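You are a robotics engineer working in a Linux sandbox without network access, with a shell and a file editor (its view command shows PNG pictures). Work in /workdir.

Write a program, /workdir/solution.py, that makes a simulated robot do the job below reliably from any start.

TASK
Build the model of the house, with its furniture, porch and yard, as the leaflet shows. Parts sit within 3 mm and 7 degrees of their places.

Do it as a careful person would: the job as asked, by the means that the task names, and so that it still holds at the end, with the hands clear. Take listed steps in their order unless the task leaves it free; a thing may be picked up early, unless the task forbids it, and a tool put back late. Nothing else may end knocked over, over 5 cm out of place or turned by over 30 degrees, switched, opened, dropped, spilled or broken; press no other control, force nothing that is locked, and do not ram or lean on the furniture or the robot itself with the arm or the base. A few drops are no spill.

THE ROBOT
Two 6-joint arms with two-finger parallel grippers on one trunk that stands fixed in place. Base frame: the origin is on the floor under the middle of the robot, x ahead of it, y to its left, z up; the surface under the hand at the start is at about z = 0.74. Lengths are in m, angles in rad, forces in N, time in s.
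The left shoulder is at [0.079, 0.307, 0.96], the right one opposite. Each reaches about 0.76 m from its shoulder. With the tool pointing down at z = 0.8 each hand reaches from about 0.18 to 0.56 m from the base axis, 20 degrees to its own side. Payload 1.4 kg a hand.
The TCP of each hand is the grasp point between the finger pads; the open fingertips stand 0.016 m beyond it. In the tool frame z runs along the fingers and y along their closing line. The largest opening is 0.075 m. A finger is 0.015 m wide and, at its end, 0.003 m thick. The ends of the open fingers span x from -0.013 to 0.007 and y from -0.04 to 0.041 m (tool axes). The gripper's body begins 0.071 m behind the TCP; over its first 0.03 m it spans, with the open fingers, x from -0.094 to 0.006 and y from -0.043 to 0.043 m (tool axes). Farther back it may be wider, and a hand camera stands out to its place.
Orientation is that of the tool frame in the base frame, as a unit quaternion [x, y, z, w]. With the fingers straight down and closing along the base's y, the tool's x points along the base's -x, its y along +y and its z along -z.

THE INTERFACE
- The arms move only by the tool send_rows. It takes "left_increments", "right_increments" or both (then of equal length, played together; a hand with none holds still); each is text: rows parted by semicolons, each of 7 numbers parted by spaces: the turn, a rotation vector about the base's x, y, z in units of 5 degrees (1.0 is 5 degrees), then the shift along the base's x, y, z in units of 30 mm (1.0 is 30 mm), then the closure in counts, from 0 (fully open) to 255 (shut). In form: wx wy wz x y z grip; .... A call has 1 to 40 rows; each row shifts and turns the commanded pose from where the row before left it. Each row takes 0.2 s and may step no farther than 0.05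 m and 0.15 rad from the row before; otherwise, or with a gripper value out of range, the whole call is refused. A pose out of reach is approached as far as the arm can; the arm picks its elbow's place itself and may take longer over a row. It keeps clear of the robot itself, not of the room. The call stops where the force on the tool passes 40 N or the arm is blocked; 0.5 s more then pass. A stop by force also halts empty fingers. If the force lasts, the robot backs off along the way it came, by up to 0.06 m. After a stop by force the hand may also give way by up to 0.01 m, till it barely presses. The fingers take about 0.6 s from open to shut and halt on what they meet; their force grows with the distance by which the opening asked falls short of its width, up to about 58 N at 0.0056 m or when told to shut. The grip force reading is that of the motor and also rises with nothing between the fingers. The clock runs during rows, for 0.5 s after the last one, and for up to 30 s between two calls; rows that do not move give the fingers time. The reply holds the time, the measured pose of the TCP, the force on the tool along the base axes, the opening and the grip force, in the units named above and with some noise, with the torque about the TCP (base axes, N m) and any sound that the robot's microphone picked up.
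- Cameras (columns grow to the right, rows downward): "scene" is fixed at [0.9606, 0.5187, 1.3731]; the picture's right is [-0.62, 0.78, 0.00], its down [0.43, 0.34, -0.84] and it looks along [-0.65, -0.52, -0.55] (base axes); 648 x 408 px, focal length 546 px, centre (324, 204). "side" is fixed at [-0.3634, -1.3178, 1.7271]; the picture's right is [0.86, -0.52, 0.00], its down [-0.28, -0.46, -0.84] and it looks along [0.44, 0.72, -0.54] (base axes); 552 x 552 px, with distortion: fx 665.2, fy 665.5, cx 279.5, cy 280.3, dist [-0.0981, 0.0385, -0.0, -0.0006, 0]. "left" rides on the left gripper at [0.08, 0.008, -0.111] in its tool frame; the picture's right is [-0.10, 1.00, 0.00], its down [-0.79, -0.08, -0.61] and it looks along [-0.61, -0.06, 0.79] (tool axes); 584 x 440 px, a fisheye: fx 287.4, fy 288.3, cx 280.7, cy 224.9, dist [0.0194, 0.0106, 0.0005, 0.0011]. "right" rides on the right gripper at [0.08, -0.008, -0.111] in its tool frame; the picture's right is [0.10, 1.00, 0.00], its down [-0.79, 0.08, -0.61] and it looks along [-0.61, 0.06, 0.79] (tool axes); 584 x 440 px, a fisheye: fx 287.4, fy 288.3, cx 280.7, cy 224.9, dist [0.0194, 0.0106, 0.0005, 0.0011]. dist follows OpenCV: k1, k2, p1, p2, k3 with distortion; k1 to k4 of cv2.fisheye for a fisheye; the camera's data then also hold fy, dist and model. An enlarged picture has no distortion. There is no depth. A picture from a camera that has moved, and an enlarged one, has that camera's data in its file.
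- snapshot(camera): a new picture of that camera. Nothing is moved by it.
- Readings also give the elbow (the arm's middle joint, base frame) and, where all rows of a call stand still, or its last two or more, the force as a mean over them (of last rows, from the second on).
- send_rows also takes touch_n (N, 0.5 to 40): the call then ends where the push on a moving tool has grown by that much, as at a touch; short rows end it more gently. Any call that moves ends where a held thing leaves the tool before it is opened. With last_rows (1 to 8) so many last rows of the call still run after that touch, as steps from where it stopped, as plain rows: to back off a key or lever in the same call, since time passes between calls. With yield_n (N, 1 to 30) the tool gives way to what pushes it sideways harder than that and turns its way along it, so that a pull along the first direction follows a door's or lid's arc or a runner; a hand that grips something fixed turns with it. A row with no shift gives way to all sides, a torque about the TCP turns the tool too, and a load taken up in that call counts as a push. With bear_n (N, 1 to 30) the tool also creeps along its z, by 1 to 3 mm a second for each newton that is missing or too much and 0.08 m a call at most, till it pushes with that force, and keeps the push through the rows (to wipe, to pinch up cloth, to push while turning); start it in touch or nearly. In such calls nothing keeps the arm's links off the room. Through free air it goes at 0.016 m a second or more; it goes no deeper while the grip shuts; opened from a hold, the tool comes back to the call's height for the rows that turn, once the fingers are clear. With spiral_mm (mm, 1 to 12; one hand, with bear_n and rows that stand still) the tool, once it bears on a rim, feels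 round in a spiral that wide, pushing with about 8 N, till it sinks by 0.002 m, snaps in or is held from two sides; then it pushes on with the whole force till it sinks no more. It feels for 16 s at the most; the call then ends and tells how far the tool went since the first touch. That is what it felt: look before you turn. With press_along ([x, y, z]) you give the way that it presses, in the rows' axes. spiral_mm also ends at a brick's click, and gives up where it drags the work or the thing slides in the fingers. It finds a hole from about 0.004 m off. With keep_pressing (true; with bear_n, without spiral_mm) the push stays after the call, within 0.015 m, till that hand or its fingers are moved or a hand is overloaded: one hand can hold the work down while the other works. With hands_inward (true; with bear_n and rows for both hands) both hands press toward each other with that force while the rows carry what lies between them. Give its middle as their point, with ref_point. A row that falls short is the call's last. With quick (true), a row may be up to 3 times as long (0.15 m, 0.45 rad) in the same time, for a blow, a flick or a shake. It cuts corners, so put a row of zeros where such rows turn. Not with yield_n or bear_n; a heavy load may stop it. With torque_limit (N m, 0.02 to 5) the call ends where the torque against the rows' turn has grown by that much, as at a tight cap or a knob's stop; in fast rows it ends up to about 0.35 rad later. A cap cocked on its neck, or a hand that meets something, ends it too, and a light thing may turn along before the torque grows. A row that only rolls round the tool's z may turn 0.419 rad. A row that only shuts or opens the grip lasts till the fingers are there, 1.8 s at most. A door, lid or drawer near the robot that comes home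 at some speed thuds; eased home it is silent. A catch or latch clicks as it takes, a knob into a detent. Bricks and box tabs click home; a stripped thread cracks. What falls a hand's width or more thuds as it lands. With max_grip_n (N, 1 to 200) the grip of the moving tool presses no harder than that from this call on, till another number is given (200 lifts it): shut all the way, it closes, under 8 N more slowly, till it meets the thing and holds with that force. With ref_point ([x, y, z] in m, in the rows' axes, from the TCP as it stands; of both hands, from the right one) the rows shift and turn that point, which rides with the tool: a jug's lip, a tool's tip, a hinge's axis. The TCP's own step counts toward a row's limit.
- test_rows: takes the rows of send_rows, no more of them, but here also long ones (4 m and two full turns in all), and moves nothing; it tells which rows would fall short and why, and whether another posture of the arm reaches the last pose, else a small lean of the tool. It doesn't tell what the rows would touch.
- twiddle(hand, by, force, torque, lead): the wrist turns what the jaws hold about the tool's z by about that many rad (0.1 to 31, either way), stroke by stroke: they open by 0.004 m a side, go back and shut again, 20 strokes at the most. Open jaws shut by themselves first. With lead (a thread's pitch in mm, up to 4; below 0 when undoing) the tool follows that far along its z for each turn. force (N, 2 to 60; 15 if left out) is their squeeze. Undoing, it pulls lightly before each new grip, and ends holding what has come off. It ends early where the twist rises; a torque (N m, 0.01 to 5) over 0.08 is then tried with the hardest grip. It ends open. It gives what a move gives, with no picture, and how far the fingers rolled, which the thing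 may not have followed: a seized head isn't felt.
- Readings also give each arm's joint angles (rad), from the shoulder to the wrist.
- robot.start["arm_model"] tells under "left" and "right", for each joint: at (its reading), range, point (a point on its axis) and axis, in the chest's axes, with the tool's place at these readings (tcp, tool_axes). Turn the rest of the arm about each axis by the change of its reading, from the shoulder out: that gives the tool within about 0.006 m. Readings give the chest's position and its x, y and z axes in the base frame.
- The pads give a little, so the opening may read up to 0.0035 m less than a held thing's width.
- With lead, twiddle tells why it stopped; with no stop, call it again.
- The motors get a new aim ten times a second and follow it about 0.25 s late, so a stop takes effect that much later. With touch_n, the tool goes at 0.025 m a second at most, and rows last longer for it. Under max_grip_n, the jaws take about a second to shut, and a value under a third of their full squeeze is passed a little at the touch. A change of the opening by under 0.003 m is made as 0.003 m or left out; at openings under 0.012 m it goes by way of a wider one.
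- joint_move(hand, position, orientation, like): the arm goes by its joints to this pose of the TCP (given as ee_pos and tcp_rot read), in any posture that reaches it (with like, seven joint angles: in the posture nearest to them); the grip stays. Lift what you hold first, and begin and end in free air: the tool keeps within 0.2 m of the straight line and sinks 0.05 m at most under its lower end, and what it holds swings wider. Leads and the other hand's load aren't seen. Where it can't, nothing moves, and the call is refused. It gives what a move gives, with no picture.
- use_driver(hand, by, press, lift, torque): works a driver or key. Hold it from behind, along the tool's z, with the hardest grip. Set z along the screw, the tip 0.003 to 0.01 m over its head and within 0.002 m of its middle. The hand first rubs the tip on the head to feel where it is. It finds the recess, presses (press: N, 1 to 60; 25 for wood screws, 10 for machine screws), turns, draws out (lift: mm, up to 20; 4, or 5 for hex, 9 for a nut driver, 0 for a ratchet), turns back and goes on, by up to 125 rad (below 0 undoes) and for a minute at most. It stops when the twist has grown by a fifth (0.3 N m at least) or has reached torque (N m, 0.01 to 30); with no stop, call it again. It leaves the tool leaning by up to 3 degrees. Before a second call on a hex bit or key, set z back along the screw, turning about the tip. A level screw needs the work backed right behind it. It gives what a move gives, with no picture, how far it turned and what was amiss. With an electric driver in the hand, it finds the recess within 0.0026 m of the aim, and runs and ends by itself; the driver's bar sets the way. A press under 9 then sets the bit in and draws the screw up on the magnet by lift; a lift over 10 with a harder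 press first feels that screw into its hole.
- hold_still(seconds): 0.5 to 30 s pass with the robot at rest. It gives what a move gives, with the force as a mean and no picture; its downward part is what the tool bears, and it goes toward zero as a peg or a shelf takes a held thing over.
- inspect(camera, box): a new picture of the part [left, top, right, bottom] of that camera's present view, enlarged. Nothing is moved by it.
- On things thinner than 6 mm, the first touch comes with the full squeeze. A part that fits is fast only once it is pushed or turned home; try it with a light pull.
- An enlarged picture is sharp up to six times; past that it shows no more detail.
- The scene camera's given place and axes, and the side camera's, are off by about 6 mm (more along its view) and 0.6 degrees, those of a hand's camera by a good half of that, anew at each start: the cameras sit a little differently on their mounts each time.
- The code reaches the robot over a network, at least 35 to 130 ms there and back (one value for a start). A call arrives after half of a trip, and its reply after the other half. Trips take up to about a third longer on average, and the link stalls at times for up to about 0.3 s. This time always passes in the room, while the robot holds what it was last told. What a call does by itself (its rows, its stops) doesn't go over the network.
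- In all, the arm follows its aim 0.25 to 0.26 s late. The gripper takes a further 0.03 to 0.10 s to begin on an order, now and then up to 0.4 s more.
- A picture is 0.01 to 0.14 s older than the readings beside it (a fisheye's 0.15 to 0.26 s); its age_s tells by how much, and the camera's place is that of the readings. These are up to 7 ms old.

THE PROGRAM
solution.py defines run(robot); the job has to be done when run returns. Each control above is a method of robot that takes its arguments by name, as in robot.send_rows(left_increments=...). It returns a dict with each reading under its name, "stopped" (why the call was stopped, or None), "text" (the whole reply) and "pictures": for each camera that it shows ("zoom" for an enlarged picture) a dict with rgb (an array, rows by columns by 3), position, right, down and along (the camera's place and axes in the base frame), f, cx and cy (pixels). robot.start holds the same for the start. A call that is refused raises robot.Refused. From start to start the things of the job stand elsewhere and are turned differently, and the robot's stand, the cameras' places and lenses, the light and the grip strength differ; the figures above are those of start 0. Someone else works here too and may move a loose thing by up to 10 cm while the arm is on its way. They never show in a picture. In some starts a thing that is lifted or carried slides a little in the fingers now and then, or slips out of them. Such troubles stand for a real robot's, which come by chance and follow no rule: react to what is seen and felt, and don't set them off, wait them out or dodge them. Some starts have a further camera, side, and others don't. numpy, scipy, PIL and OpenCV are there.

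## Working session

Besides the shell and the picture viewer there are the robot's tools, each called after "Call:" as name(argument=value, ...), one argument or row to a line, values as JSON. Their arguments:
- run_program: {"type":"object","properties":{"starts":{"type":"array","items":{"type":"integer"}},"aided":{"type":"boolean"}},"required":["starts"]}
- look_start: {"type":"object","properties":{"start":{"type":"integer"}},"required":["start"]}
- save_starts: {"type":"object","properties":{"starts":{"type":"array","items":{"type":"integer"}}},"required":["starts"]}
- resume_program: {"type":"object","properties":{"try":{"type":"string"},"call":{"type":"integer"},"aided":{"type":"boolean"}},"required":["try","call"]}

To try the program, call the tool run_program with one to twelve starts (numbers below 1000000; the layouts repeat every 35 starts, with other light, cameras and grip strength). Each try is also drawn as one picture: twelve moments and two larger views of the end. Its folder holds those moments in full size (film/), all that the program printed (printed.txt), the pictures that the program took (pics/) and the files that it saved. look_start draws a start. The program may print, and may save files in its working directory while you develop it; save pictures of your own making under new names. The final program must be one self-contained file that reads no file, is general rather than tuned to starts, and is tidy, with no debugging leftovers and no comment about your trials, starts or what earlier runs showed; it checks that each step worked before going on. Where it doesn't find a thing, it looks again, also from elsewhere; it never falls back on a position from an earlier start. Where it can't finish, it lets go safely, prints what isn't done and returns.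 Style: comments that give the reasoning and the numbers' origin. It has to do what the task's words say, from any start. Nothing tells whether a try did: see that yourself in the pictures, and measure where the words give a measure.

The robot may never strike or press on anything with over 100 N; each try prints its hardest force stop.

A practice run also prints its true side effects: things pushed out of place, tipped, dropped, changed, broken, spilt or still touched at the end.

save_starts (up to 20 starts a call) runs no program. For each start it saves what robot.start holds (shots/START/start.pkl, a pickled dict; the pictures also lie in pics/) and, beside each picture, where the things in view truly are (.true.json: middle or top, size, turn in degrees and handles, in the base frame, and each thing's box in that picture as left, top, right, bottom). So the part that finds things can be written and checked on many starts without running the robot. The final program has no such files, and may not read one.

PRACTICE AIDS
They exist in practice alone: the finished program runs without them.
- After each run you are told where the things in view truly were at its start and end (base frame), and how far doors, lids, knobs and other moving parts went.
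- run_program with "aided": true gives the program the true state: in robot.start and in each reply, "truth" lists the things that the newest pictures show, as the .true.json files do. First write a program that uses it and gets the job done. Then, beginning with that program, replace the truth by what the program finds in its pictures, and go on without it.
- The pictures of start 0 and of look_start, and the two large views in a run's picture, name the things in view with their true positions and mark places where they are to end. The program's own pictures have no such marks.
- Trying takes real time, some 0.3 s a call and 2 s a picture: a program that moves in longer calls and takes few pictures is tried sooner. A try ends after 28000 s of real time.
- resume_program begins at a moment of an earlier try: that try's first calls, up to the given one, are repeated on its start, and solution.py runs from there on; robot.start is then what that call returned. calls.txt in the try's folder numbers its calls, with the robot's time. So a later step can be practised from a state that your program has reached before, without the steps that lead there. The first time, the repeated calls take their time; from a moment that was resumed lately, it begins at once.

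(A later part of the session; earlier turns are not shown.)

```bash
cd /workdir/dev; wc -l a_geom.py b_parts.py c_arm.py d_fit.py e_find.py f_plan.py g_eyes.py h_build.py z_log.py z_run.py; cat mk; cat a_geom.py b_parts.py
```

```text
   315 a_geom.py
   188 b_parts.py
   342 c_arm.py
   265 d_fit.py
   214 e_find.py
   268 f_plan.py
   413 g_eyes.py
   417 h_build.py
   138 z_log.py
    19 z_run.py
  2579 total
#!/bin/sh
cd /workdir/dev; cat a_geom.py b_parts.py c_arm.py d_fit.py e_find.py f_plan.py g_eyes.py $(ls h_build.py 2>/dev/null) z_log.py ${1:-z_run.py} > ../solution.py; python3 -m pyflakes ../solution.py 2>/dev/null; python3 -c "exec(compile(open('../solution.py').read(),'s','exec'),{'__name__':'sol'})"
import contextlib
import functools
import itertools

import cv2
import numpy as np
from scipy.optimize import linear_sum_assignment
from scipy.sparse.csgraph import dijkstra
from scipy.spatial import ConvexHull
from scipy.spatial.transform import Rotation

MM = 1e-3
DEG = np.pi / 180
X, Y, Z = np.eye(3)
RANDOM = np.random.default_rng(0)


class Trouble(Exception):
    """A step didn't work out; the builder takes stock and tries again."""


class NoWay(Trouble):
    """A move couldn't be planned; nothing has moved."""


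class Stopped(Trouble):
    """An arm didn't get to the end of its move."""

    def __init__(self, arm, reason):
        super().__init__(f'the {arm.name} arm stopped: {reason}')
        self.arm = arm


# ----------------------------------------------------------------------------------------------
# Poses are 4 x 4 matrices, or stacks of them. A change of pose is six numbers: a turn, a shift.
# ----------------------------------------------------------------------------------------------

def turn(vector):
    vector = np.array(vector, float)
    if vector.ndim == 1:
        return cv2.Rodrigues(vector)[0]
    return Rotation.from_rotvec(vector.reshape(-1, 3)).as_matrix().reshape(*vector.shape, 3)


def about(axis, radians):
    """The rotation about x, y or z (0, 1, 2)."""
    i, j = (axis + 1) % 3, (axis + 2) % 3
    R = np.zeros(np.shape(radians) + (3, 3))
    R[..., axis, axis] = 1
    R[..., i, i] = R[..., j, j] = np.cos(radians)
    R[..., j, i] = np.sin(radians)
    R[..., i, j] = -R[..., j, i]
    return R


def pose(R=np.eye(3), p=(0, 0, 0)):
    T = np.zeros(np.broadcast_shapes(np.shape(R)[:-2], np.shape(p)[:-1]) + (4, 4))
    T[..., :3, :3], T[..., :3, 3], T[..., 3, 3] = R, p, 1
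    return T


def at(x=0, y=0, z=0, yaw=0):
    """An upright pose from millimetres and degrees."""
    return pose(about(2, np.multiply(yaw, DEG)), np.stack(np.broadcast_arrays(x, y, z), -1) * MM)


def inv(T):
    R = T[..., :3, :3].swapaxes(-1, -2)
    return pose(R, -(R @ T[..., :3, 3:])[..., 0])


def apply(T, points):
    points = np.asarray(points)
    if points.ndim == 1:
        return T[..., :3, :3] @ points + T[..., :3, 3]
    return points @ T[..., :3, :3].swapaxes(-1, -2) + T[..., None, :3, 3]


def shifted(T, shift):
    return pose(T[..., :3, :3], T[..., :3, 3] + shift)


def nudged(T, change):
    """T turned about its own origin and shifted, both in the outer axes."""
    return pose(turn(change[..., :3]) @ T[..., :3, :3], T[..., :3, 3] + change[..., 3:])


def difference(T, origin):
    """The change that nudges origin to T."""
    R = T[..., :3, :3] @ origin[..., :3, :3].swapaxes(-1, -2)
    turns = Rotation.from_matrix(R.reshape(-1, 3, 3)).as_rotvec().reshape(R.shape[:-1])
    return np.concatenate([turns, T[..., :3, 3] - origin[..., :3, 3]], -1)


def length(v):
    return np.sqrt(np.einsum('...i,...i', v, v))


def unit(v):
    return v / np.maximum(length(v), 1e-12)[..., None]


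def angle(a, b):
    return np.arccos(np.clip((a * b).sum(-1), -1, 1))


def six(turn_deg, shift_mm):
    """Sizes for a change of pose, each given once for all axes or three times."""
    return np.r_[np.broadcast_to(turn_deg, 3) * DEG, np.broadcast_to(shift_mm, 3) * MM]


def spread(turn_deg, shift_mm, lever=np.zeros(3)):
    """The covariance of a pose from its standard deviations about a pivot; lever leads from there to its origin."""
    A = np.eye(6)
    A[3:, :3] = np.cross(np.eye(3), lever).T
    return A @ np.diag(six(turn_deg, shift_mm) ** 2) @ A.T


def scattered(T, covariance, count):
    """T itself, and poses drawn at random about it."""
    return nudged(T, RANDOM.multivariate_normal(np.zeros(6), covariance, count) * (np.arange(count) > 0)[:, None])


# ----------------------------------------------------------------------------------------------
# Shapes: unions of convex solids plus painted lines. They are written in mm and kept in metres.
# ----------------------------------------------------------------------------------------------

class Solid:
    """The convex hull of some points, in one colour."""

    def __init__(self, points, colour=None):
        points = np.array(points, float) * MM
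        hull = ConvexHull(points)
        same = np.abs(hull.equations[:, None] - hull.equations).max(2) < 1e-6
        first, face_of = np.unique(same.argmax(1), return_inverse=True)
        self.colour = colour
        self.planes = hull.equations[first]
        self.corners = points[hull.vertices]
        self.triangles = points[hull.simplices]
        self.edges = [(*points[list({*hull.simplices[i]} & {*hull.simplices[j]})], *self.planes[face_of[[i, j]], :3])
                      for i, neighbours in enumerate(hull.neighbors) for j in neighbours
                      if j > i and face_of[i] != face_of[j]]


def rectangle(x, y, z, centre=(0, 0)):
    return [(centre[0] + a * x / 2, centre[1] + b * y / 2, z) for a, b in ((-1, -1), (1, -1), (1, 1), (-1, 1))]


def circle(diameter, z, centre=(0, 0), n=16):
    angles = np.arange(n) * 2 * np.pi / n
    return [(centre[0] + diameter / 2 * np.cos(a), centre[1] + diameter / 2 * np.sin(a), z) for a in angles]


def box(x, y, z, colour=None):
    """A box from its two ends along each axis; a single number is a width about zero."""
    spans = [(-s / 2, s / 2) if np.isscalar(s) else s for s in (x, y, z)]
    return Solid(list(itertools.product(*spans)), colour)


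def lathe(rings, colour=None, centre=(0, 0), n=16):
    """A round solid from its (diameter, height) pairs."""
    return Solid([p for diameter, z in rings for p in circle(diameter, z, centre, n)], colour)


def outline(points, normal=Z, closed=True):
    """Painted lines or the rim of a hole, on a face with this normal."""
    points = np.array(points, float) * MM
    ends = zip(points, np.roll(points, -1, 0)) if closed else itertools.pairwise(points)
    return [(a, b, normal, normal) for a, b in ends]


class Shape:
    """patches are (low corner, high corner, colour): boxes within which the surface is painted over."""

    def __init__(self, solids, lines=(), patches=()):
        self.solids, self.patches = solids, patches
        self.corners = np.vstack([s.corners for s in solids])
        self.low, self.high = self.corners.min(0), self.corners.max(0)
        self.middle = (self.low + self.high) / 2
        self.radius = length(self.corners - self.middle).max()
        self.planes = np.vstack([s.planes for s in solids])
        self.first = np.cumsum([0] + [len(s.planes) for s in solids[:-1]])
        edges = [e for s in solids for e in s.edges]
        self.edges = np.array(edges + list(lines))
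        self.painted = np.arange(len(self.edges)) >= len(edges)

    def distance(self, points):
        """Signed distance of points; beyond corners it is on the small, safe side."""
        heights = self.planes[:, :3] @ points.T + self.planes[:, 3:]
        return np.min([part.max(0) for part in np.split(heights, self.first[1:])], 0)

    def cast(self, origin, rays):
        """Where origin + t * ray first meets the shape: t, or inf for a miss."""
        slope = rays @ self.planes[:, :3].T
        slope[np.abs(slope) < 1e-12] = 1e-12
        t = -(self.planes[:, :3] @ origin + self.planes[:, 3]) / slope
        enter = np.maximum.reduceat(np.where(slope < 0, t, -np.inf), self.first, axis=1)
        leave = np.minimum.reduceat(np.where(slope > 0, t, np.inf), self.first, axis=1)
        return np.where((enter > leave) | (enter < 0), np.inf, enter).min(1)

    def colours(self, points):
        """The name of the colour at each of these points of the surface."""
        heights = np.maximum.reduceat(points @ self.planes[:, :3].T + self.planes[:, 3], self.first, axis=1)
        names = np.array([s.colour for s in self.solids], object)[np.abs(heights).argmin(1)]
        for low, high, colour in self.patches:
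            names[np.all((points / MM > low) & (points / MM < high), 1)] = colour
        return names

    @functools.cache
    def edge_samples(self, spacing):
        """Points along the edges: place, direction, the two faces' normals and 'is painted'."""
        a, b = self.edges[:, 0], self.edges[:, 1]
        count = np.round(length(b - a) / spacing).astype(int).clip(length(b - a) > 0.3 * spacing, None)
        which = np.repeat(np.arange(len(a)), count)
        along = np.concatenate([(np.arange(n) + 0.5) / max(n, 1) for n in count])
        points = a[which] + along[:, None] * (b - a)[which]
        n1, n2, painted = self.edges[which, 2], self.edges[which, 3], self.painted[which]
        # Where two solids join flush there is no edge to be seen: the face runs on beyond it.
        keep = np.ones(len(points), bool)
        for n, m in ((n1, n2), (n2, n1)):
            beyond = points + 0.2 * MM * unit(m - n * (m * n).sum(1, keepdims=True))
            keep &= (self.distance(beyond - 0.05 * MM * n) > 0) | (self.distance(beyond + 0.05 * MM * n) < 0)
        keep |= painted | (self.colours(points + 0.1 * MM * n1) != self.colours(points - 0.1 * MM * (n1 + n2)))
        return tuple(v[keep] for v in (points, unit(b - a)[which], n1, n2, painted))

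    def seen_edges(self, eye, spacing):
        """The edge points that show from eye, were nothing in the way: place and direction."""
        points, along, n1, n2, painted = self.edge_samples(2.0 ** np.round(np.log2(spacing)))
        sight = unit(eye - points)
        c1, c2 = (n1 * sight).sum(1), (n2 * sight).sum(1)
        crease = (np.minimum(c1, c2) > 0) & ((n1 * n2).sum(1) < 0.8)
        ok = np.where(painted, c1 > 0.15, (c1 * c2 < 0) | crease) & (np.abs((along * sight).sum(1)) < 0.97)
        ok[ok] = self.cast(eye, -sight[ok]) > length(eye - points[ok]) - 0.3 * MM
        return points[ok], along[ok]

    def core(self):
        """Points inside it, leaving out a peg below its origin, for holes aren't modelled."""
        points = RANDOM.uniform(self.low, self.high, (600, 3))
        return points[(self.distance(points) < 0) & (points[:, 2] > min(0, self.high[2] - 5 * MM))]

    @functools.cache
    def skin(self, spacing):
        """The corners, and points all over the surface."""
        points = []
        for a, b, c in np.vstack([s.triangles for s in self.solids]):
            n = int(np.ceil(2 * max(length(e) for e in (b - a, c - a, c - b)) / spacing))
            i, j = np.nonzero(np.add.outer(np.arange(n + 1), np.arange(n + 1)) <= n)
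            points.append(a + np.outer(i / n, b - a) + np.outer(j / n, c - a))
        points = np.vstack([self.corners] + points)
        points = points[self.distance(points) > -0.1 * MM]
        # Of each cell the point is kept that stands out most.
        points = points[np.argsort(-length(points - self.middle))]
        return points[np.unique(np.floor((points - self.middle) / spacing), axis=0, return_index=True)[1]]


class Body:
    """Something with a pose: a part, a fixture, a hand or a camera. It rides on its parent, if any."""
    lost = False  # whether it isn't known where it is

    def __init__(self, shape, local, parent=None):
        self.shape, self.local, self.parent = shape, local, parent

    @property
    def T(self):
        return self.parent.T @ self.local if self.parent else self.local

    @property
    def middle(self):
        return apply(self.T, self.shape.middle)

    @property
    def corners(self):
        return apply(self.T, self.shape.corners)

    def lineage(self):
        return [self] + (self.parent.lineage() if self.parent else [])

    def attach(self, parent, T=None):
        """Ride on another parent from now on, standing at T or where it is."""
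        T = self.T if T is None else T
        self.parent, self.local = parent, inv(parent.T) @ T if parent else T

    def cast(self, origin, rays):
        """As Shape.cast for unit rays in the outer frame; those that pass wide are sorted out first."""
        T, t = self.T, np.full(len(rays), np.inf)
        offset = apply(T, self.shape.middle) - origin
        near = offset @ offset - np.maximum(rays @ offset, 0) ** 2 < self.shape.radius ** 2
        if near.any():
            t[near] = self.shape.cast((origin - T[:3, 3]) @ T[:3, :3], rays[near] @ T[:3, :3])
        return t


def cast(bodies, origin, rays):
    """How far these unit rays get before they meet one of the bodies."""
    return np.min([np.full(len(rays), np.inf)] + [body.cast(origin, rays) for body in bodies], 0)


def gaps(points, radii, bodies, far=0.02):
    """How far balls about these points stay from the bodies, told up to far."""
    flat = np.ascontiguousarray(points.reshape(-1, 3).T)
    radii = np.broadcast_to(radii, points.shape[:-1]).ravel()
    result = np.full(len(radii), far)
    if len(radii):
        low, high = flat - (radii + far), flat + (radii + far)
        lowest, highest = low.min(1), high.max(1)
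        for body in bodies:
            T, corners = body.T, body.corners
            first, last = corners.min(0), corners.max(0)
            if np.all((lowest < last) & (highest > first)):
                near = np.flatnonzero(np.all((low < last[:, None]) & (high > first[:, None]), 0))
                for chunk in np.array_split(near, len(near) // 4000 + 1):
                    distance = body.shape.distance((flat[:, chunk].T - T[:3, 3]) @ T[:3, :3])
                    result[chunk] = np.minimum(result[chunk], distance - radii[chunk])
    return result.reshape(points.shape[:-1])


# ----------------------------------------------------------------------------------------------
# The kit. All sizes were measured in enlarged pictures. A part's origin lies in the plane on
# which it comes to sit; its peg is below that. The front of the house is toward -y.
# ----------------------------------------------------------------------------------------------

PEG = 7.5         # mm; every peg, tab and plinth is about this long
MAT = 9           # mm; the mat's thickness
LAWN = 22         # mm; the base's thickness
TABLE_TOP = 0.74  # from the task's text; the arms are calibrated to the kit, so it needn't be exact


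def peg(x, y, colour='tan', top=0, depth=PEG):
    """Pegs and holes both have 1 mm chamfers, so a peg finds its hole from 2 mm off."""
    return Solid(rectangle(x, y, top) + rectangle(x, y, 1 - depth) + rectangle(x - 2, y - 2, -depth), colour)


def storey_lines(z, y):
    """A storey's beige floor and the rims of its four wall slots."""
    return [line for s in (-1, 1) for size, centre in (((116.6, 8.5), (0, y + 52 * s)), ((8.5, 63), (72 * s, y)))
            for line in outline(rectangle(*size, z, centre))]


def base_shape():
    lines = storey_lines(0, 28)
    for x, y, centre in ((154.4, 114.4, (0, 28)), (46.6, 20.6, (-28, 40)), (24.6, 46.6, (32, 28)),
                         (12.5, 12.5, (-19, -52)), (12.5, 12.5, (19, -52)), (14.3, 7.3, (88, -70))):
        lines += outline(rectangle(x, y, 0, centre))
    for centre in ((-101, -66), (108, 62)):
        lines += outline(circle(10, 0, centre, 8))
    for s in (-1, 1):
        lines += outline([(32.1 * s, -29, 0), (32.1 * s, -68.2, 0), (11 * s, -68.2, 0), (11 * s, -100, 0)], Z, False)
    return Shape([box(260, 200, (-LAWN, 0), 'green')], lines,
                 [((-131, -101, -23), (131, 101, -1), None), ((-77, -29, -1), (77, 85, 1), 'beige'),
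                  ((-32, -100, -1), (32, -29, 1), None)])


def wall_shape(long, colour, windows, door):
    """windows are the panes' (middle, width, sill), each in a frame of 2 mm; door is the width of a doorway."""
    openings = [(x - w / 2 - rim, x + w / 2 + rim, sill - rim, 49.7 + rim) for x, w, sill in windows for rim in (0, 1.9)]
    openings += [(-door / 2, door / 2, 2, 48)] * (door > 0)
    lines = [line for a, b, low, high in openings for s in (-1, 1)
             for line in outline([(a, 3 * s, low), (b, 3 * s, low), (b, 3 * s, high), (a, 3 * s, high)], Y * s)]
    patches = [((a - 1, -4, low - 1), (b + 1, 4, high + 1), None) for a, b, low, high in openings]
    return Shape([box(150 if long else 96, 6, (0, 62), colour), peg(114 if long else 60, 6)], lines, patches)


def roof_shape():
    slabs = [Solid([(x, s * y, z) for x in (-86.5, 86.5) for y, z in ((0, 46), (0, 42.4), (69.5, 1.5), (67.9, -1))], 'slate')
             for s in (-1, 1)]
    return Shape(slabs + [Solid(rectangle(156, 126, 0) + [(-78, 0, 41), (78, 0, 41)], 'blue'),
                          box(24, 24, (30, 71.5), 'chimney'),
                          Solid(rectangle(136, 96, 0) + rectangle(131, 91, -PEG), 'tan')],
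                 outline(circle(11.7, 71.5, n=8)))


def tray_shape():
    """The mat with the two wall racks and the strip for the small parts, which are fixed on it."""
    holders = [box((x - a / 2, x + a / 2), (y - b / 2, y + b / 2), (0, 12), 'tan')
               for x, y, a, b in ((-62.5, 250, 165, 140), (110, 252.5, 84, 165), (10, -390, 300, 31))]
    return Shape([box((-175, 185), 900, (-MAT, 0), 'grey')] + holders)


class Kind:
    """A sort of part.

    turns: how many ways round it fits its seat. depth: how far (mm) it sinks into it.
    holds: (point to pinch, closing axis, width, cost); a hold nearer the middle costs less.
    """
    PINCH = 9 * MM  # the fingers pinch this far beyond the TCP

    def __init__(self, name, shape, turns, holds, depth=PEG, stands=True):
        self.name, self.shape, self.holds, self.depth, self.stands = name, shape, holds, depth * MM, stands
        self.turns = at(yaw=np.arange(turns) * 360 / turns)
        self.drop = (3.5 if stands else 1.5) * MM  # from how far above its seat it falls into it safely

    def grasps(self):
        """The tool's poses in the part's frame that keep the hand clear of it; their widths and costs."""
        poses, widths, costs = [], [], []
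        for point, axis, width, cost in self.holds:
            for closing in (axis, -axis):
                along = -Z if abs(axis[2]) < 0.5 else Y
                R = np.c_[np.cross(closing, along), closing, along] @ about(1, np.arange(0, 360, 10) * DEG)
                tools = pose(R, np.multiply(point, MM) - self.PINCH * R[:, :, 2])
                body = [Body(self.shape, np.eye(4))]
                wide = gaps(apply(tools, hand_points(width * MM + 12 * MM)), HAND_RADII, body).min(1)
                shut = gaps(apply(tools, hand_points(width * MM + 2 * MM)), 0, body).min(1)
                tools = tools[(wide > 0) & (shut > 0)]
                poses, widths, costs = poses + list(tools), widths + [width * MM] * len(tools), costs + [cost] * len(tools)
        return np.array(poses), np.array(widths), np.array(costs)

    def rests(self):
        """The ways it can stand or lie on a level top, the upright one first."""
        hull = ConvexHull(self.shape.corners)
        centre = np.average([s.corners.mean(0) for s in self.shape.solids], 0,
                            [ConvexHull(s.corners).volume for s in self.shape.solids])
        normals = [-Z]
        for plane in hull.equations:
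            foot = centre - plane[:3] * (plane[:3] @ centre + plane[3] + 0.02 * MM)
            balanced = (hull.equations[:, :3] @ foot + hull.equations[:, 3]).max() < 0
            if balanced and all(angle(self.turns[:, :3, :3] @ plane[:3], n).min() > 12 * DEG for n in normals):
                normals.append(plane[:3])
        rotations = [Rotation.align_vectors([-Z], [n])[0].as_matrix() for n in normals]
        return [pose(R, -(R @ self.shape.middle) * (1, 1, 0) - Z * (self.shape.corners @ R[2]).min()) for R in rotations]


def wall_kind(name, long, colour, windows, door=0):
    end = 75 if long else 48
    holds = [((x, 0, 46), Y, 6, x / 50) for x in np.arange(0, end - 15, 14 if long else 13)] + [((0, 0, 54), Y, 6, 1)]
    # For a wall that lies flat: across its height, at an end where there is no tab.
    holds += [((end - 9, y, 31), Z, 62, 3) for y in (-2.5, 2.5)]
    return Kind(name, wall_shape(long, colour, windows, door), 2, holds, stands=False)


SOFA = Kind('sofa', Shape([peg(44, 18, 'sofa'), box(49.6, 24, (0, 10.7), 'sofa'), box(49.6, (5, 12), (10.7, 21.5), 'sofa'),
                           box((-24.8, -19.8), (-12, 5), (10.7, 15.6), 'sofa'), box((19.8, 24.8), (-12, 5), (10.7, 15.6), 'sofa')]),
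            1, [((0, 0, 9), Y, 24, 0.3), ((0, 1, 9.5), X, 49.6, 0), ((0, 7, 12), X, 49.6, 1), ((0, -5, 6), X, 49.6, 1)])
TABLE = Kind('table', Shape([peg(22, 44), box(24, 46, (0, 2), 'rug'), box(25.6, 49.4, (13, 21.7), 'brown'),
                             box(18, (-18, -14), (2, 13), 'brown'), box(18, (14, 18), (2, 13), 'brown')]),
             2, [((0, 0, 18), X, 25.6, 0), ((0, 0, 18), Y, 49.4, 0.3), ((6, 0, 17), Y, 49.4, 1)])
BED = Kind('bed', Shape([peg(24, 42), box(27.6, (-23.8, 21), (0, 11.6), 'yellow'), box(27.6, (21, 24.5), (0, 21.3), 'brown'),
                         box(18, (10, 19), (11.6, 15), 'white')]),
           1, [((0, 0, 9), X, 27.6, 0), ((0, 0.3, 9), Y, 48.3, 0.3), ((-7, 0.3, 7), Y, 48.3, 1), ((7, 0.3, 7), Y, 48.3, 1)])
DOOR_WALL = wall_kind('doorway wall', True, 'brick', ((-48, 22, 20), (48, 22, 20)), 20)
LONG_BRICK = wall_kind('long brick wall', True, 'brick', ((-52, 16, 20), (0, 40, 3.7), (52, 16, 20)))
SHORT_BRICK = wall_kind('short brick wall', False, 'brick', ((-22, 18, 20), (22, 18, 20)))
LONG_BLUE = wall_kind('long blue wall', True, 'blue', ((-48, 18, 20), (0, 18, 20), (48, 18, 20)))
SHORT_BLUE = wall_kind('short blue wall', False, 'blue', ((0, 24, 20),))
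COLUMN = Kind('column', Shape([Solid(rectangle(8, 8, 56) + rectangle(10, 10, 55) + rectangle(10, 10, -7) + rectangle(8, 8, -8), 'white')]),
              4, [((0, 0, 36), X, 10, 0), ((0, 0, 46), X, 10, 0.3), ((0, 0, 4), X, 10, 2)], 8, False)
PORCH = Kind('porch roof', Shape([box(58, 30, (0, 13), 'white'), Solid(rectangle(58, 30, 13) + [(0, -15, 25), (0, 15, 25)], 'grey')],
                                 [line for x in (-19, 19) for line in outline(rectangle(13, 13, 0, (x, 0)), -Z)]),
             2, [((0, 0, 11), Y, 30, 0), ((0, 0, 9.5), X, 58, 0.7), ((0, 7, 7), X, 58, 1.5)], 7)
SIGN = Kind('sign', Shape([peg(12, 5, 'white', 16, 8), box(36, 5.4, (16, 40), 'red')]),
            2, [((0, 0, 28), Y, 5.4, 0), ((0, 0, 30), X, 36, 1), ((0, 1.5, 28), X, 36, 2), ((0, 0, 0), X, 12, 2)], 8, False)
TREE = Kind('tree', Shape([lathe(((6, -8), (8, -7), (8, 12)), 'trunk', n=12),
                           lathe(((14, 12), (26, 16), (25, 36), (18, 50), (4, 58)), 'leaf')]),
            16, [((0, 0, 28), X, 25.5, 0), ((0, 0, 1), X, 8, 2)], 8, False)
POT = Kind('chimney pot', Shape([lathe(((8, -6.5), (10, -5.5), (10, 0)), 'orange', n=12), lathe(((14.7, 0), (14.9, 20)), 'orange')]),
           16, [((0, 0, 11), X, 14.8, 0)], 6.5, False)
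FLOOR = Kind('upper floor', Shape([box(158, 118, (0, 11), 'white'), box(21.8, 31.8, (11, 60.8), 'white'),
                                   Solid(rectangle(136, 96, 0) + rectangle(131, 91, -PEG), 'tan')],
                                  storey_lines(11, 0) + outline(rectangle(136, 96, 11)) + outline(rectangle(26.5, 44.4, 11, (42, 0))),
                                  [((-68, -48, 10), (68, 48, 12), 'beige'), ((28, -23, 10), (56, 23, 12), None)]),
             1, [((0, 0, 42), X, 21.8, 0), ((0, 0, 42), Y, 31.6, 0)])
ROOF = Kind('roof', roof_shape(), 2, [((0, 0, 59), X, 24, 0), ((0, 0, 59), Y, 24, 0)])
BASE = Kind('lawn base', base_shape(), 1, [])
TRAY = Kind('mat', tray_shape(), 1, [])

# The leaflet's steps: the part, what it is put on, and where on that. A long wall's -y points out of the house.
STEPS = ((SOFA, BASE, at(-28, 40)), (TABLE, BASE, at(32, 28)),
         (DOOR_WALL, BASE, at(0, -24)), (LONG_BRICK, BASE, at(0, 80, 0, 180)),
         (SHORT_BRICK, BASE, at(72, 28, 0, 90)), (SHORT_BRICK, BASE, at(-72, 28, 0, -90)),
         (COLUMN, BASE, at(-19, -52)), (COLUMN, BASE, at(19, -52)), (PORCH, BASE, at(0, -52, 49.6)),
         (SIGN, BASE, at(88, -70)), (TREE, BASE, at(-101, -66)), (TREE, BASE, at(108, 62)),
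         (FLOOR, BASE, at(0, 28, 62)), (BED, FLOOR, at(42, 0, 11)),
         (LONG_BLUE, FLOOR, at(0, -52, 11)), (LONG_BLUE, FLOOR, at(0, 52, 11, 180)),
         (SHORT_BLUE, FLOOR, at(72, 0, 11, 90)), (SHORT_BLUE, FLOOR, at(-72, 0, 11, -90)),
         (ROOF, FLOOR, at(0, 0, 73)), (POT, ROOF, at(0, 0, 71.5)))

# A short wall goes down between the long ones before its tab comes to the slot. It has only 1 mm
# of room at each end there, so the long ones are set toward the outer sides of their slots.
GATES = dict.fromkeys((SHORT_BRICK, SHORT_BLUE), (62 * MM, PEG * MM))
BIAS = dict.fromkeys((DOOR_WALL, LONG_BRICK, LONG_BLUE), at(y=-0.6))

# The holders on the mat: the kinds that fit each, and where they stand in it.
SLOTS = ([((DOOR_WALL, LONG_BRICK, LONG_BLUE), at(x, 250, 12, 90)) for x in (-130, -85, -40, 5)]
         + [((SHORT_BRICK, SHORT_BLUE), at(110, y, 12)) for y in (185, 230, 275, 320)]
         + [((kind,), at(x, -390, 12, 90)) for kind, x in
            ((SIGN, -125.5), (COLUMN, -70), (TREE, -15), (POT, 35), (TREE, 85), (COLUMN, 140))])

# Before its walls are told apart, the mat is fitted with a plain wall in each rack's slot.
LOADED_TRAY = Shape(TRAY.shape.solids + [Solid(apply(T, kinds[0].shape.solids[0].corners) / MM) for kinds, T in SLOTS[:8]])

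# The leaflet is an A3 sheet with five panels in each of three rows; it leans back beyond the mat's far edge.
SHEET = Shape([box((0, 1), 420, (0, 297), 'white')],
              [line for y in np.linspace(-200, 200, 6) for line in outline([(0, y, 8), (0, y, 269)], -X, False)]
              + [line for z in np.linspace(8, 269, 4) for line in outline([(0, -200, z), (0, 200, z)], -X, False)])
SHEET_LEAN = pose(about(1, 30 * DEG))
LEAFLET = Shape([Solid([(x, y, z) for y in (-330, 310) for x, z in ((195, -MAT), (300, 280), (450, 280), (450, -MAT))])])


def leaflet_shape(spare):
    """The sheet and its stand, with this much room to spare at each end."""
    return Shape([Solid([(x, y, z) for y in (-210 - spare, 210 + spare) for x, z in ((-12, 0), (145, 272), (250, 272), (250, 0))])])
```

```bash
cd /workdir/dev; cat c_arm.py
```

```text
# ----------------------------------------------------------------------------------------------
# The arms. Link lengths are those of robot.start["arm_model"]; the locked third joint is left out.
# ----------------------------------------------------------------------------------------------

SIDES = {'left': 1, 'right': -1}
DOWN = np.diag([-1.0, 1.0, -1.0])       # the tool pointing straight down
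WRIST = np.array([-0.044, 0, -0.1663])  # where the last two axes meet, in the tool's frame
# The joints' ranges less 0.08 rad, since the controller cuts rows short 0.04 rad before the ends.
# The elbow also keeps 0.3 rad from straight (0.24), where the arm gets weak and unsteady.
LOWEST = np.array([-1.4, -1.45, 0.55, -1.45, 0.3, -1.98])
HIGHEST = np.array([1.9, 1.98, 2.85, 1.45, 2.84, 1.98])
LEVERS = np.array([0.45, 0.45, 0.35, 0.25, 0.2, 0.12])  # about how far the hand's parts go per radian
WIDEST = 0.075
PARKED = np.array([-0.6, -0.05, 1.85, 1.3, np.pi / 2, 0])  # an idle arm waits high up, out to its own side

# A finger's sections, measured with the other hand's camera: height above the TCP, front and back
# along the tool's x, and the outer face's distance from half the opening.
FINGER = np.array(((-15.2, 6.4, -4, 3), (-4, 7, -15, 5), (7, 7, -25, 6.8), (16, 7, -33, 9.3), (25, 7, -41, 13.3),
                   (42, 7, -57, 20.4), (52, 7, -86.3, 24.5), (60, 7, -92, 24.5)))


def finger_ring(h, opening=0, count=2):
    """Points round a finger at height h. Its inner face leans by 3 degrees, so it pinches with its end."""
    front, back, outer = (np.interp(h, FINGER[:, 0], column) for column in FINGER.T[1:])
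    return np.array([(x, opening / 2 + y, -h) for x in np.linspace(front, back, count) for y in (0.049 * (h + 16), outer)])


def finger_solids(opening, sections=len(FINGER)):
    return [Solid(np.vstack([finger_ring(h, opening) for h in pair]) * (1, side, 1))
            for side in (-1, 1) for pair in itertools.pairwise(FINGER[:sections, 0])]


RAIL = Shape([box((-100, 7), 124, (-92, -56))])


@functools.cache
def hand_shape(opening):
    """Fingers (opening in mm), rail, wrist, and the camera on its stalk."""
    return Shape(finger_solids(opening) + RAIL.solids + [lathe(((58, -92), (66, -220)), None, (-44, 0), 8),
                                                         box((-15, 80), 24, (-131, -117)), box((68, 94), 40, (-125, -99))])


def hand_balls():
    """The hand as balls (x, y, z, radius, side of the finger), with more margin away from the tips."""
    balls = [(x, y * side, z, 1 + 0.04 * (h + 15), side) for side in (-1, 1)
             for h, count in ((-15.2, 3), (-10, 4), (-4, 5), (2, 5), (9, 5), (17, 5), (27, 5), (39, 6), (52, 7))
             for x, y, z in finger_ring(h, 0, count)]
    balls += [(x, y, -77, 20, 0) for x in (-86, -60, -34, -8) for y in (-50, -25, 0, 25, 50)]
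    balls += [(-44, 0, z, 38, 0) for z in (-110, -140, -170, -200)]
    balls += [(x, 0, -123, 15, 0) for x in (5, 25, 45, 62)] + [(80, 0, -111, 25, 0)]
    balls = np.array(balls)
    return balls[:, :3] * MM, balls[:, 3] * MM, balls[:, 4:] * Y / 2


HAND_POINTS, HAND_RADII, HAND_SLIDES = hand_balls()


def hand_points(opening):
    return HAND_POINTS + HAND_SLIDES * np.asarray(opening)[..., None, None]


# The upper arm, forearm and wrist link in their joints' frames, as shapes and as rows of balls.
LINK_SHAPES = [Shape([box(*spans)]) for spans in ((70, 80, (-40, 300)), ((-40, 285), 76, (-35, 95)), (80, 80, (-110, 35)))]
LINK_POINTS = [np.linspace(a, b, n) * MM for a, b, n in (((0, 0, 130), (0, 0, 264), 3), ((30, 0, 55), (245, 0, 55), 5),
                                                         ((0, 0, -20), (0, 0, -74), 2))]
LINK_RADIUS = 0.055
# The robot's own platform, shoulders and mast.
TRUNK = [Body(Shape([solid]), np.eye(4)) for solid in (
    box((-200, 156), 960, (700, 855)), *(lathe(((122, 850), (122, 1010)), None, (60, y), 12) for y in (-300, 300)),
    lathe(((90, 850), (90, 1600)), None, (-35, 0), 8))]


class Keepout(Body):
    """A part of the robot where its controller believes it to be, which can be centimetres off the truth."""
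    MARGIN = 9 * MM  # what the controller keeps clear, as test_rows tells


def link_frames(side, q, stretch=np.zeros(3)):
    """The frames of the six joints and of the tool."""
    q, s = np.moveaxis(q, -1, 0), np.moveaxis(stretch, -1, 0)[..., None]
    steps = ((2, -side * q[0], (0.06, 0.3 * side, 0.96)),
             (1, q[1], 0.02 * X + s[0] * Y),
             (1, q[2] - np.pi / 2, (0.264 + s[1]) * Z),
             (1, q[3] - np.pi / 2, (0.245 + s[2]) * X + 0.06 * Z),
             (0, side * (q[4] - np.pi / 2), -0.074 * Z),
             (2, side * q[5], (0, 0, 0)))
    frames = list(itertools.accumulate((pose(about(axis, radians), shift) for axis, radians, shift in steps), np.matmul))
    return frames + [frames[-1] @ pose(DOWN, -DOWN @ WRIST)]


def joints_for(side, T):
    """Joint angles for a tool pose. Out of reach, the elbow's angle comes out below its range."""
    x, y, z = np.moveaxis(apply(T, WRIST) - (0.06, 0.3 * side, 0.96), -1, 0)
    azimuth = np.arctan2(y, x)
    M = about(2, -azimuth) @ T[..., :3, :3] @ DOWN
    pitch, roll = np.arctan2(M[..., 0, 2], M[..., 2, 2]), np.arctan2(M[..., 1, 0], M[..., 1, 1])
    swing = -np.arcsin(np.clip(M[..., 1, 2], -1, 1))
    r, z = np.hypot(x, y) - 0.02 + 0.074 * np.sin(pitch), z + 0.074 * np.cos(pitch)
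    upper, fore = 0.264, np.hypot(0.245, 0.06)
    bend = np.arccos(np.clip((r * r + z * z - upper ** 2 - fore ** 2) / (2 * upper * fore), -1, 1))
    shoulder = np.arctan2(r, z) - np.arctan2(fore * np.sin(bend), upper + fore * np.cos(bend))
    elbow = bend + np.arctan2(0.06, 0.245)
    return np.stack([-side * azimuth, shoulder, elbow, pitch + np.pi - shoulder - elbow,
                     side * swing + np.pi / 2, side * roll], -1)


def slack(q):
    """How far (rad) the nearest joint is from the end of its range; negative beyond it."""
    return np.minimum(q - LOWEST, HIGHEST - q).min(-1)


def read_tool(reply, name):
    return pose(Rotation.from_quat(reply[name + '_tcp_rot']).as_matrix(), reply[name + '_ee_pos'])


def read_joints(reply, name):
    """The joint angles come rounded to 1 mrad; the TCP's place, good to 0.1 mm, sharpens them."""
    q = np.delete(reply[name + '_joint angles'], 2)
    tools = link_frames(SIDES[name], q + np.vstack([np.zeros(6), 1e-5 * np.eye(6)]))[-1]
    weights = 1 / six(0.035, 0.06)
    J = difference(tools[1:], tools[0]).T / 1e-5 * weights[:, None]
    return q + np.linalg.solve(J.T @ J + np.eye(6) / 0.3e-3 ** 2, J.T @ (difference(read_tool(reply, name), tools[0]) * weights))


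def camera_pose(picture):
    u, _, v = np.linalg.svd(np.c_[picture['right'], picture['down'], picture['along']])
    return pose(u @ v, picture['position'])


class Calibration:
    """Where a hand's camera truly is for given joint readings: a Kalman filter fed by the pictures.

    The unknowns: the stand of the arm, the joints' zeros, their sag under the arm's weight, their
    play, three link lengths, the camera's mount, and a drift that is forgotten as the joints move.
    """
    STAND, ZERO, SAG, PLAY, LINKS, MOUNT, DRIFT = (slice(a, b) for a, b in itertools.pairwise((0, 6, 12, 18, 24, 27, 33, 39)))
    WANDER = 0.08 * DEG
    NOISE = spread(0.03, 0.12)

    def __init__(self, side, mount, q):
        self.side, self.mount, self.q = side, mount, q
        self.state, self.play = np.zeros(39), np.zeros(6)
        self.covariance = np.diag(np.r_[
            six((1.2, 1.2, 2), (25, 25, 8)), np.full(6, 2.0) * DEG, np.r_[0, 0.1, 0.15, 0.8, 0.8, 0] * DEG,
            np.full(6, 0.08) * DEG, np.full(3, 1.5) * MM, six(0.5, 3.5), np.full(6, self.WANDER)] ** 2)

    def follow(self, q):
        """Take note of a new reading."""
        step = q - self.q
        self.play = np.clip(self.play + step / (0.12 * DEG), -1, 1)
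        keep = np.ones(39)
        keep[self.DRIFT] = np.exp(-np.abs(step) / 0.05 - length(step) / 0.5 - 0.02)
        self.state *= keep
        self.covariance = self.covariance * np.outer(keep, keep) + np.diag((1 - keep ** 2) * self.WANDER ** 2)
        self.q = q

    def weights(self, q):
        """The torque (N m) of the links' weight at each joint, with guessed masses: only its course matters."""
        frames = link_frames(self.side, q)
        masses = ((1.0, (0, 0, 0.13)), (1.0, (0.12, 0, 0.05)), (0.45, (0, 0, -0.05)), (0.4, (0, 0, -0.02)), (0.7, (0, 0, -0.08)))
        loads = [(mass, apply(frame, centre)) for (mass, centre), frame in zip(masses, frames[1:6])]
        torques = np.zeros(q.shape)
        for j in range(1, 5):
            axis = frames[j][..., :3, 1] if j < 4 else frames[j][..., :3, 0] * self.side
            arm = sum(mass * (centre - frames[j][..., :3, 3]) for mass, centre in loads[j - 1:])
            torques[..., j] = 9.81 * (arm[..., 0] * axis[..., 1] - arm[..., 1] * axis[..., 0])
        return torques

    def frames(self, q, s):
        """The true frames of the links and, last, of the camera, were the unknowns s."""
        true = q + s[..., self.ZERO] + s[..., self.SAG] * self.weights(q) + s[..., self.PLAY] * self.play + s[..., self.DRIFT]
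        shoulder = at(60, 300 * self.side, 960)
        stand = nudged(shoulder, s[..., self.STAND]) @ inv(shoulder)
        frames = link_frames(self.side, true, s[..., self.LINKS])
        return [stand @ frame for frame in (*frames[1:4], frames[-1] @ (self.mount @ nudged(np.eye(4), s[..., self.MOUNT])))]

    def predict(self):
        """The camera's pose now, its covariance, and its derivatives by the unknowns."""
        poses = self.frames(self.q, self.state + np.vstack([np.zeros(39), 1e-5 * np.eye(39)]))[-1]
        J = difference(poses[1:], poses[0]).T / 1e-5
        return poses[0], J @ self.covariance @ J.T + self.NOISE, J

    def learn(self, seen, covariance):
        """Take over the pose and covariance that a fit made of the prediction."""
        T, expected, J = self.predict()
        gain = self.covariance @ J.T @ np.linalg.inv(expected)
        self.state += gain @ difference(seen, T)
        self.covariance -= gain @ (expected - covariance) @ gain.T
        self.covariance = (self.covariance + self.covariance.T) / 2


class Arm:
    """One arm: where it truly is, what it holds, and how it is moved."""
    # About how far (rad) each joint stays behind its command by friction, seen in slow sweeps.
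    DEAD_BAND = np.array([1.5, 5.5, 3, 4.5, 3.5, 3]) * 1e-3
    EMPTY = 1.5 * MM  # the thinnest part has 5 mm, and the pads give by 3.5 mm at most

    def __init__(self, robot, name):
        self.robot, self.name, self.side = robot, name, SIDES[name]
        self.q = self.aim = read_joints(robot.start, name)
        self.grip, self.load, self.other, self.trend = 0, None, None, np.zeros(6)
        self.hand = Body(None, None)
        self.trail = [self.q]  # the corners of its last ways
        self.wary = 0  # a further margin, after the controller has cut a move short
        self.forget()
        self.take_reading(robot.start)

    def forget(self):
        """Back to what the robot says of itself."""
        mount = inv(read_tool(self.robot.start, self.name)) @ camera_pose(self.robot.start['pictures'][self.name])
        self.calibration, self.hand.local = Calibration(self.side, mount, self.q), inv(mount)
        self.update()

    def take_reading(self, reply):
        self.q, self.opening = read_joints(reply, self.name), reply[self.name + '_opening']
        self.calibration.follow(self.q)
        self.hand.shape = hand_shape(round(self.opening / MM))
        self.update()

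    def update(self):
        """A new body for the camera, so that older pictures keep the pose they were taken from."""
        *links, camera = self.calibration.frames(self.q, self.calibration.state)
        self.hand.parent = self.camera = Body(None, camera)
        self.links = [Body(shape, T) for shape, T in zip(LINK_SHAPES, links)]

    @property
    def parked(self):
        return np.allclose(self.q, PARKED, atol=0.06)

    @property
    def cargo(self):
        """Points all over what it holds, in the tool's frame."""
        return apply(self.load.local, self.load.shape.skin(8 * MM)) if self.load else None

    def cameras(self, q):
        """The true pose of the camera at these readings."""
        return self.calibration.frames(q, self.calibration.state)[-1]

    def tool(self, q):
        return self.cameras(q) @ self.hand.local

    def joints(self, T, rounds=3):
        """The readings at which the tool truly stands at T."""
        q = joints_for(self.side, T)
        for _ in range(rounds):
            q = joints_for(self.side, link_frames(self.side, q)[-1] @ inv(self.tool(q)) @ T)
        return q

    def bodies(self, q=None, opening=None):
        """The links and the hand, as they are or as they would be; truly, and then by the readings."""
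        q, opening = (self.q, self.opening) if q is None else (q, opening)
        shapes = [*LINK_SHAPES, hand_shape(round(min(opening, WIDEST) / MM))]
        *links, camera = self.calibration.frames(q, self.calibration.state)
        read = link_frames(self.side, q)
        return [*map(Body, shapes, [*links, camera @ self.hand.local]), *map(Keepout, shapes, [*read[1:4], read[-1]])]

    def clearances(self, q, opening, obstacles, load=None):
        """How far the arm and a load (points in the tool's frame) stay from the obstacles, and from what the controller guards."""
        *links, camera = self.calibration.frames(q, self.calibration.state)
        tool, read, hand = camera @ self.hand.local, link_frames(self.side, q), hand_points(opening)
        guarded = [body for body in obstacles if isinstance(body, Keepout)]
        real = [body for body in obstacles if not isinstance(body, Keepout)]

        def balls(frames):
            return np.concatenate([apply(T, points) for T, points in zip(frames, LINK_POINTS)], 1)

        truly = [(apply(tool, hand), HAND_RADII, real + TRUNK), (balls(links), LINK_RADIUS, real)]
        truly += [] if load is None else [(apply(tool, load), 0, real + TRUNK)]
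        believed = [(apply(read[-1], hand), HAND_RADII + Keepout.MARGIN, guarded + TRUNK),
                    (balls(read[1:4]), LINK_RADIUS + Keepout.MARGIN, guarded + TRUNK[-1:])]
        return np.stack([np.min([gaps(*check, 0.04).min(1) for check in checks], 0) for checks in (truly, believed)], -1) - (0, self.wary)

    def clearance(self, *arguments):
        return self.clearances(*arguments).min(1)

    def send(self, aims, rest=1, **options):
        """Lead the command through these joint angles, a row each, and then rest some rows."""
        tools = link_frames(self.side, np.vstack([self.aim, *aims] + [aims[-1]] * rest))[-1]
        rows = [' '.join(f'{v:.5f}' for v in step) + f' {self.grip}' for step in difference(tools[1:], tools[:-1]) / six(5, 30)]
        for step in np.diff([self.aim, *aims], axis=0):
            self.trend = np.clip(self.trend + step / self.DEAD_BAND, -1, 1)
        self.aim = aims[-1]
        for start in range(0, len(rows), 40):
            try:
                reply = self.robot.send_rows(**{self.name + '_increments': ';'.join(rows[start:start + 40])}, **options)
                self.take_reading(reply)
                self.other.take_reading(reply)
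                reason = reply['stopped'] or 'out of reach' in reply['text'] and 'a pose was out of reach'
                self.wary = min(self.wary + 6 * MM * ('would meet' in reply['text']), 18 * MM)
            except self.robot.Refused as refusal:
                reason = refusal
            if reason or self.load and self.opening < self.EMPTY:
                # After a stop, or a row that fell short, the command is back where the arm is.
                self.aim, self.trend = self.q, np.zeros(6)
                raise Stopped(self, reason or 'its fingers are empty')

    def follow(self, path, speed=0.04):
        """Go along a line of joint readings, at speed metres a row, setting off and arriving gently.

        The command keeps its lead over the readings. Friction's share of that flips where a joint
        turns back by more than the 2 mrad that it scatters anyway.
        """
        steps = np.diff([self.q, *path], axis=0)
        headings = list(itertools.accumulate(steps / 1e-3, lambda heading, step: np.clip(heading + step, -1, 1), initial=self.trend))
        path = np.vstack([self.q, path]) + self.aim - self.q + self.DEAD_BAND * (headings - self.trend)
        legs = np.diff(path, axis=0)
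        # A row may turn the tool by 0.15 rad at most. Very short rows get lost, so a short move is one row.
        rows = np.r_[0, np.cumsum(np.maximum(np.abs(legs) @ LEVERS / speed, np.abs(legs).sum(1) / 0.14) + 1e-9)]
        count = int(np.ceil(rows[-1])) + 2 * (rows[-1] > 1)
        pace = np.minimum(1, np.minimum(np.arange(1, count + 1), np.arange(count, 0, -1)) / 2)
        marks = np.cumsum(pace) / pace.sum() * rows[-1]
        self.send(np.array([np.interp(marks, rows, column) for column in path.T]).T)

    def glide(self, goal, share=1.0):
        """Take the tool to goal, or this share of the way, in a straight line."""
        start = self.hand.T
        self.follow(self.joints(nudged(start, np.linspace(0, share, 9)[1:, None] * difference(goal, start))), 0.016)

    def miss(self, goal):
        """How far the fingertips and the load are from where goal has them. Height counts for less."""
        points = np.vstack([Z * Kind.PINCH, *([apply(self.load.local, self.load.shape.corners)] if self.load else [])])
        return length((apply(self.hand.T, points) - apply(goal, points)) * (1, 1, 0.6)).max()

    def settle(self, goal, tolerance, tries=4):
        """Each move ends up to some millimetres off, by friction; make up for that by the readings."""
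        for _ in range(tries):
            if self.miss(goal) > tolerance:
                self.glide(goal, 0.75)

    def set_opening(self, opening):
        """Takes effect with the next move."""
        self.grip = int(round(255 * (1 - min(opening, WIDEST) / WIDEST)))

    def open(self, opening):
        self.set_opening(opening)
        self.send([self.aim])

    def shut(self, force):
        self.grip = 255
        self.send([self.aim], rest=3, max_grip_n=force)
```

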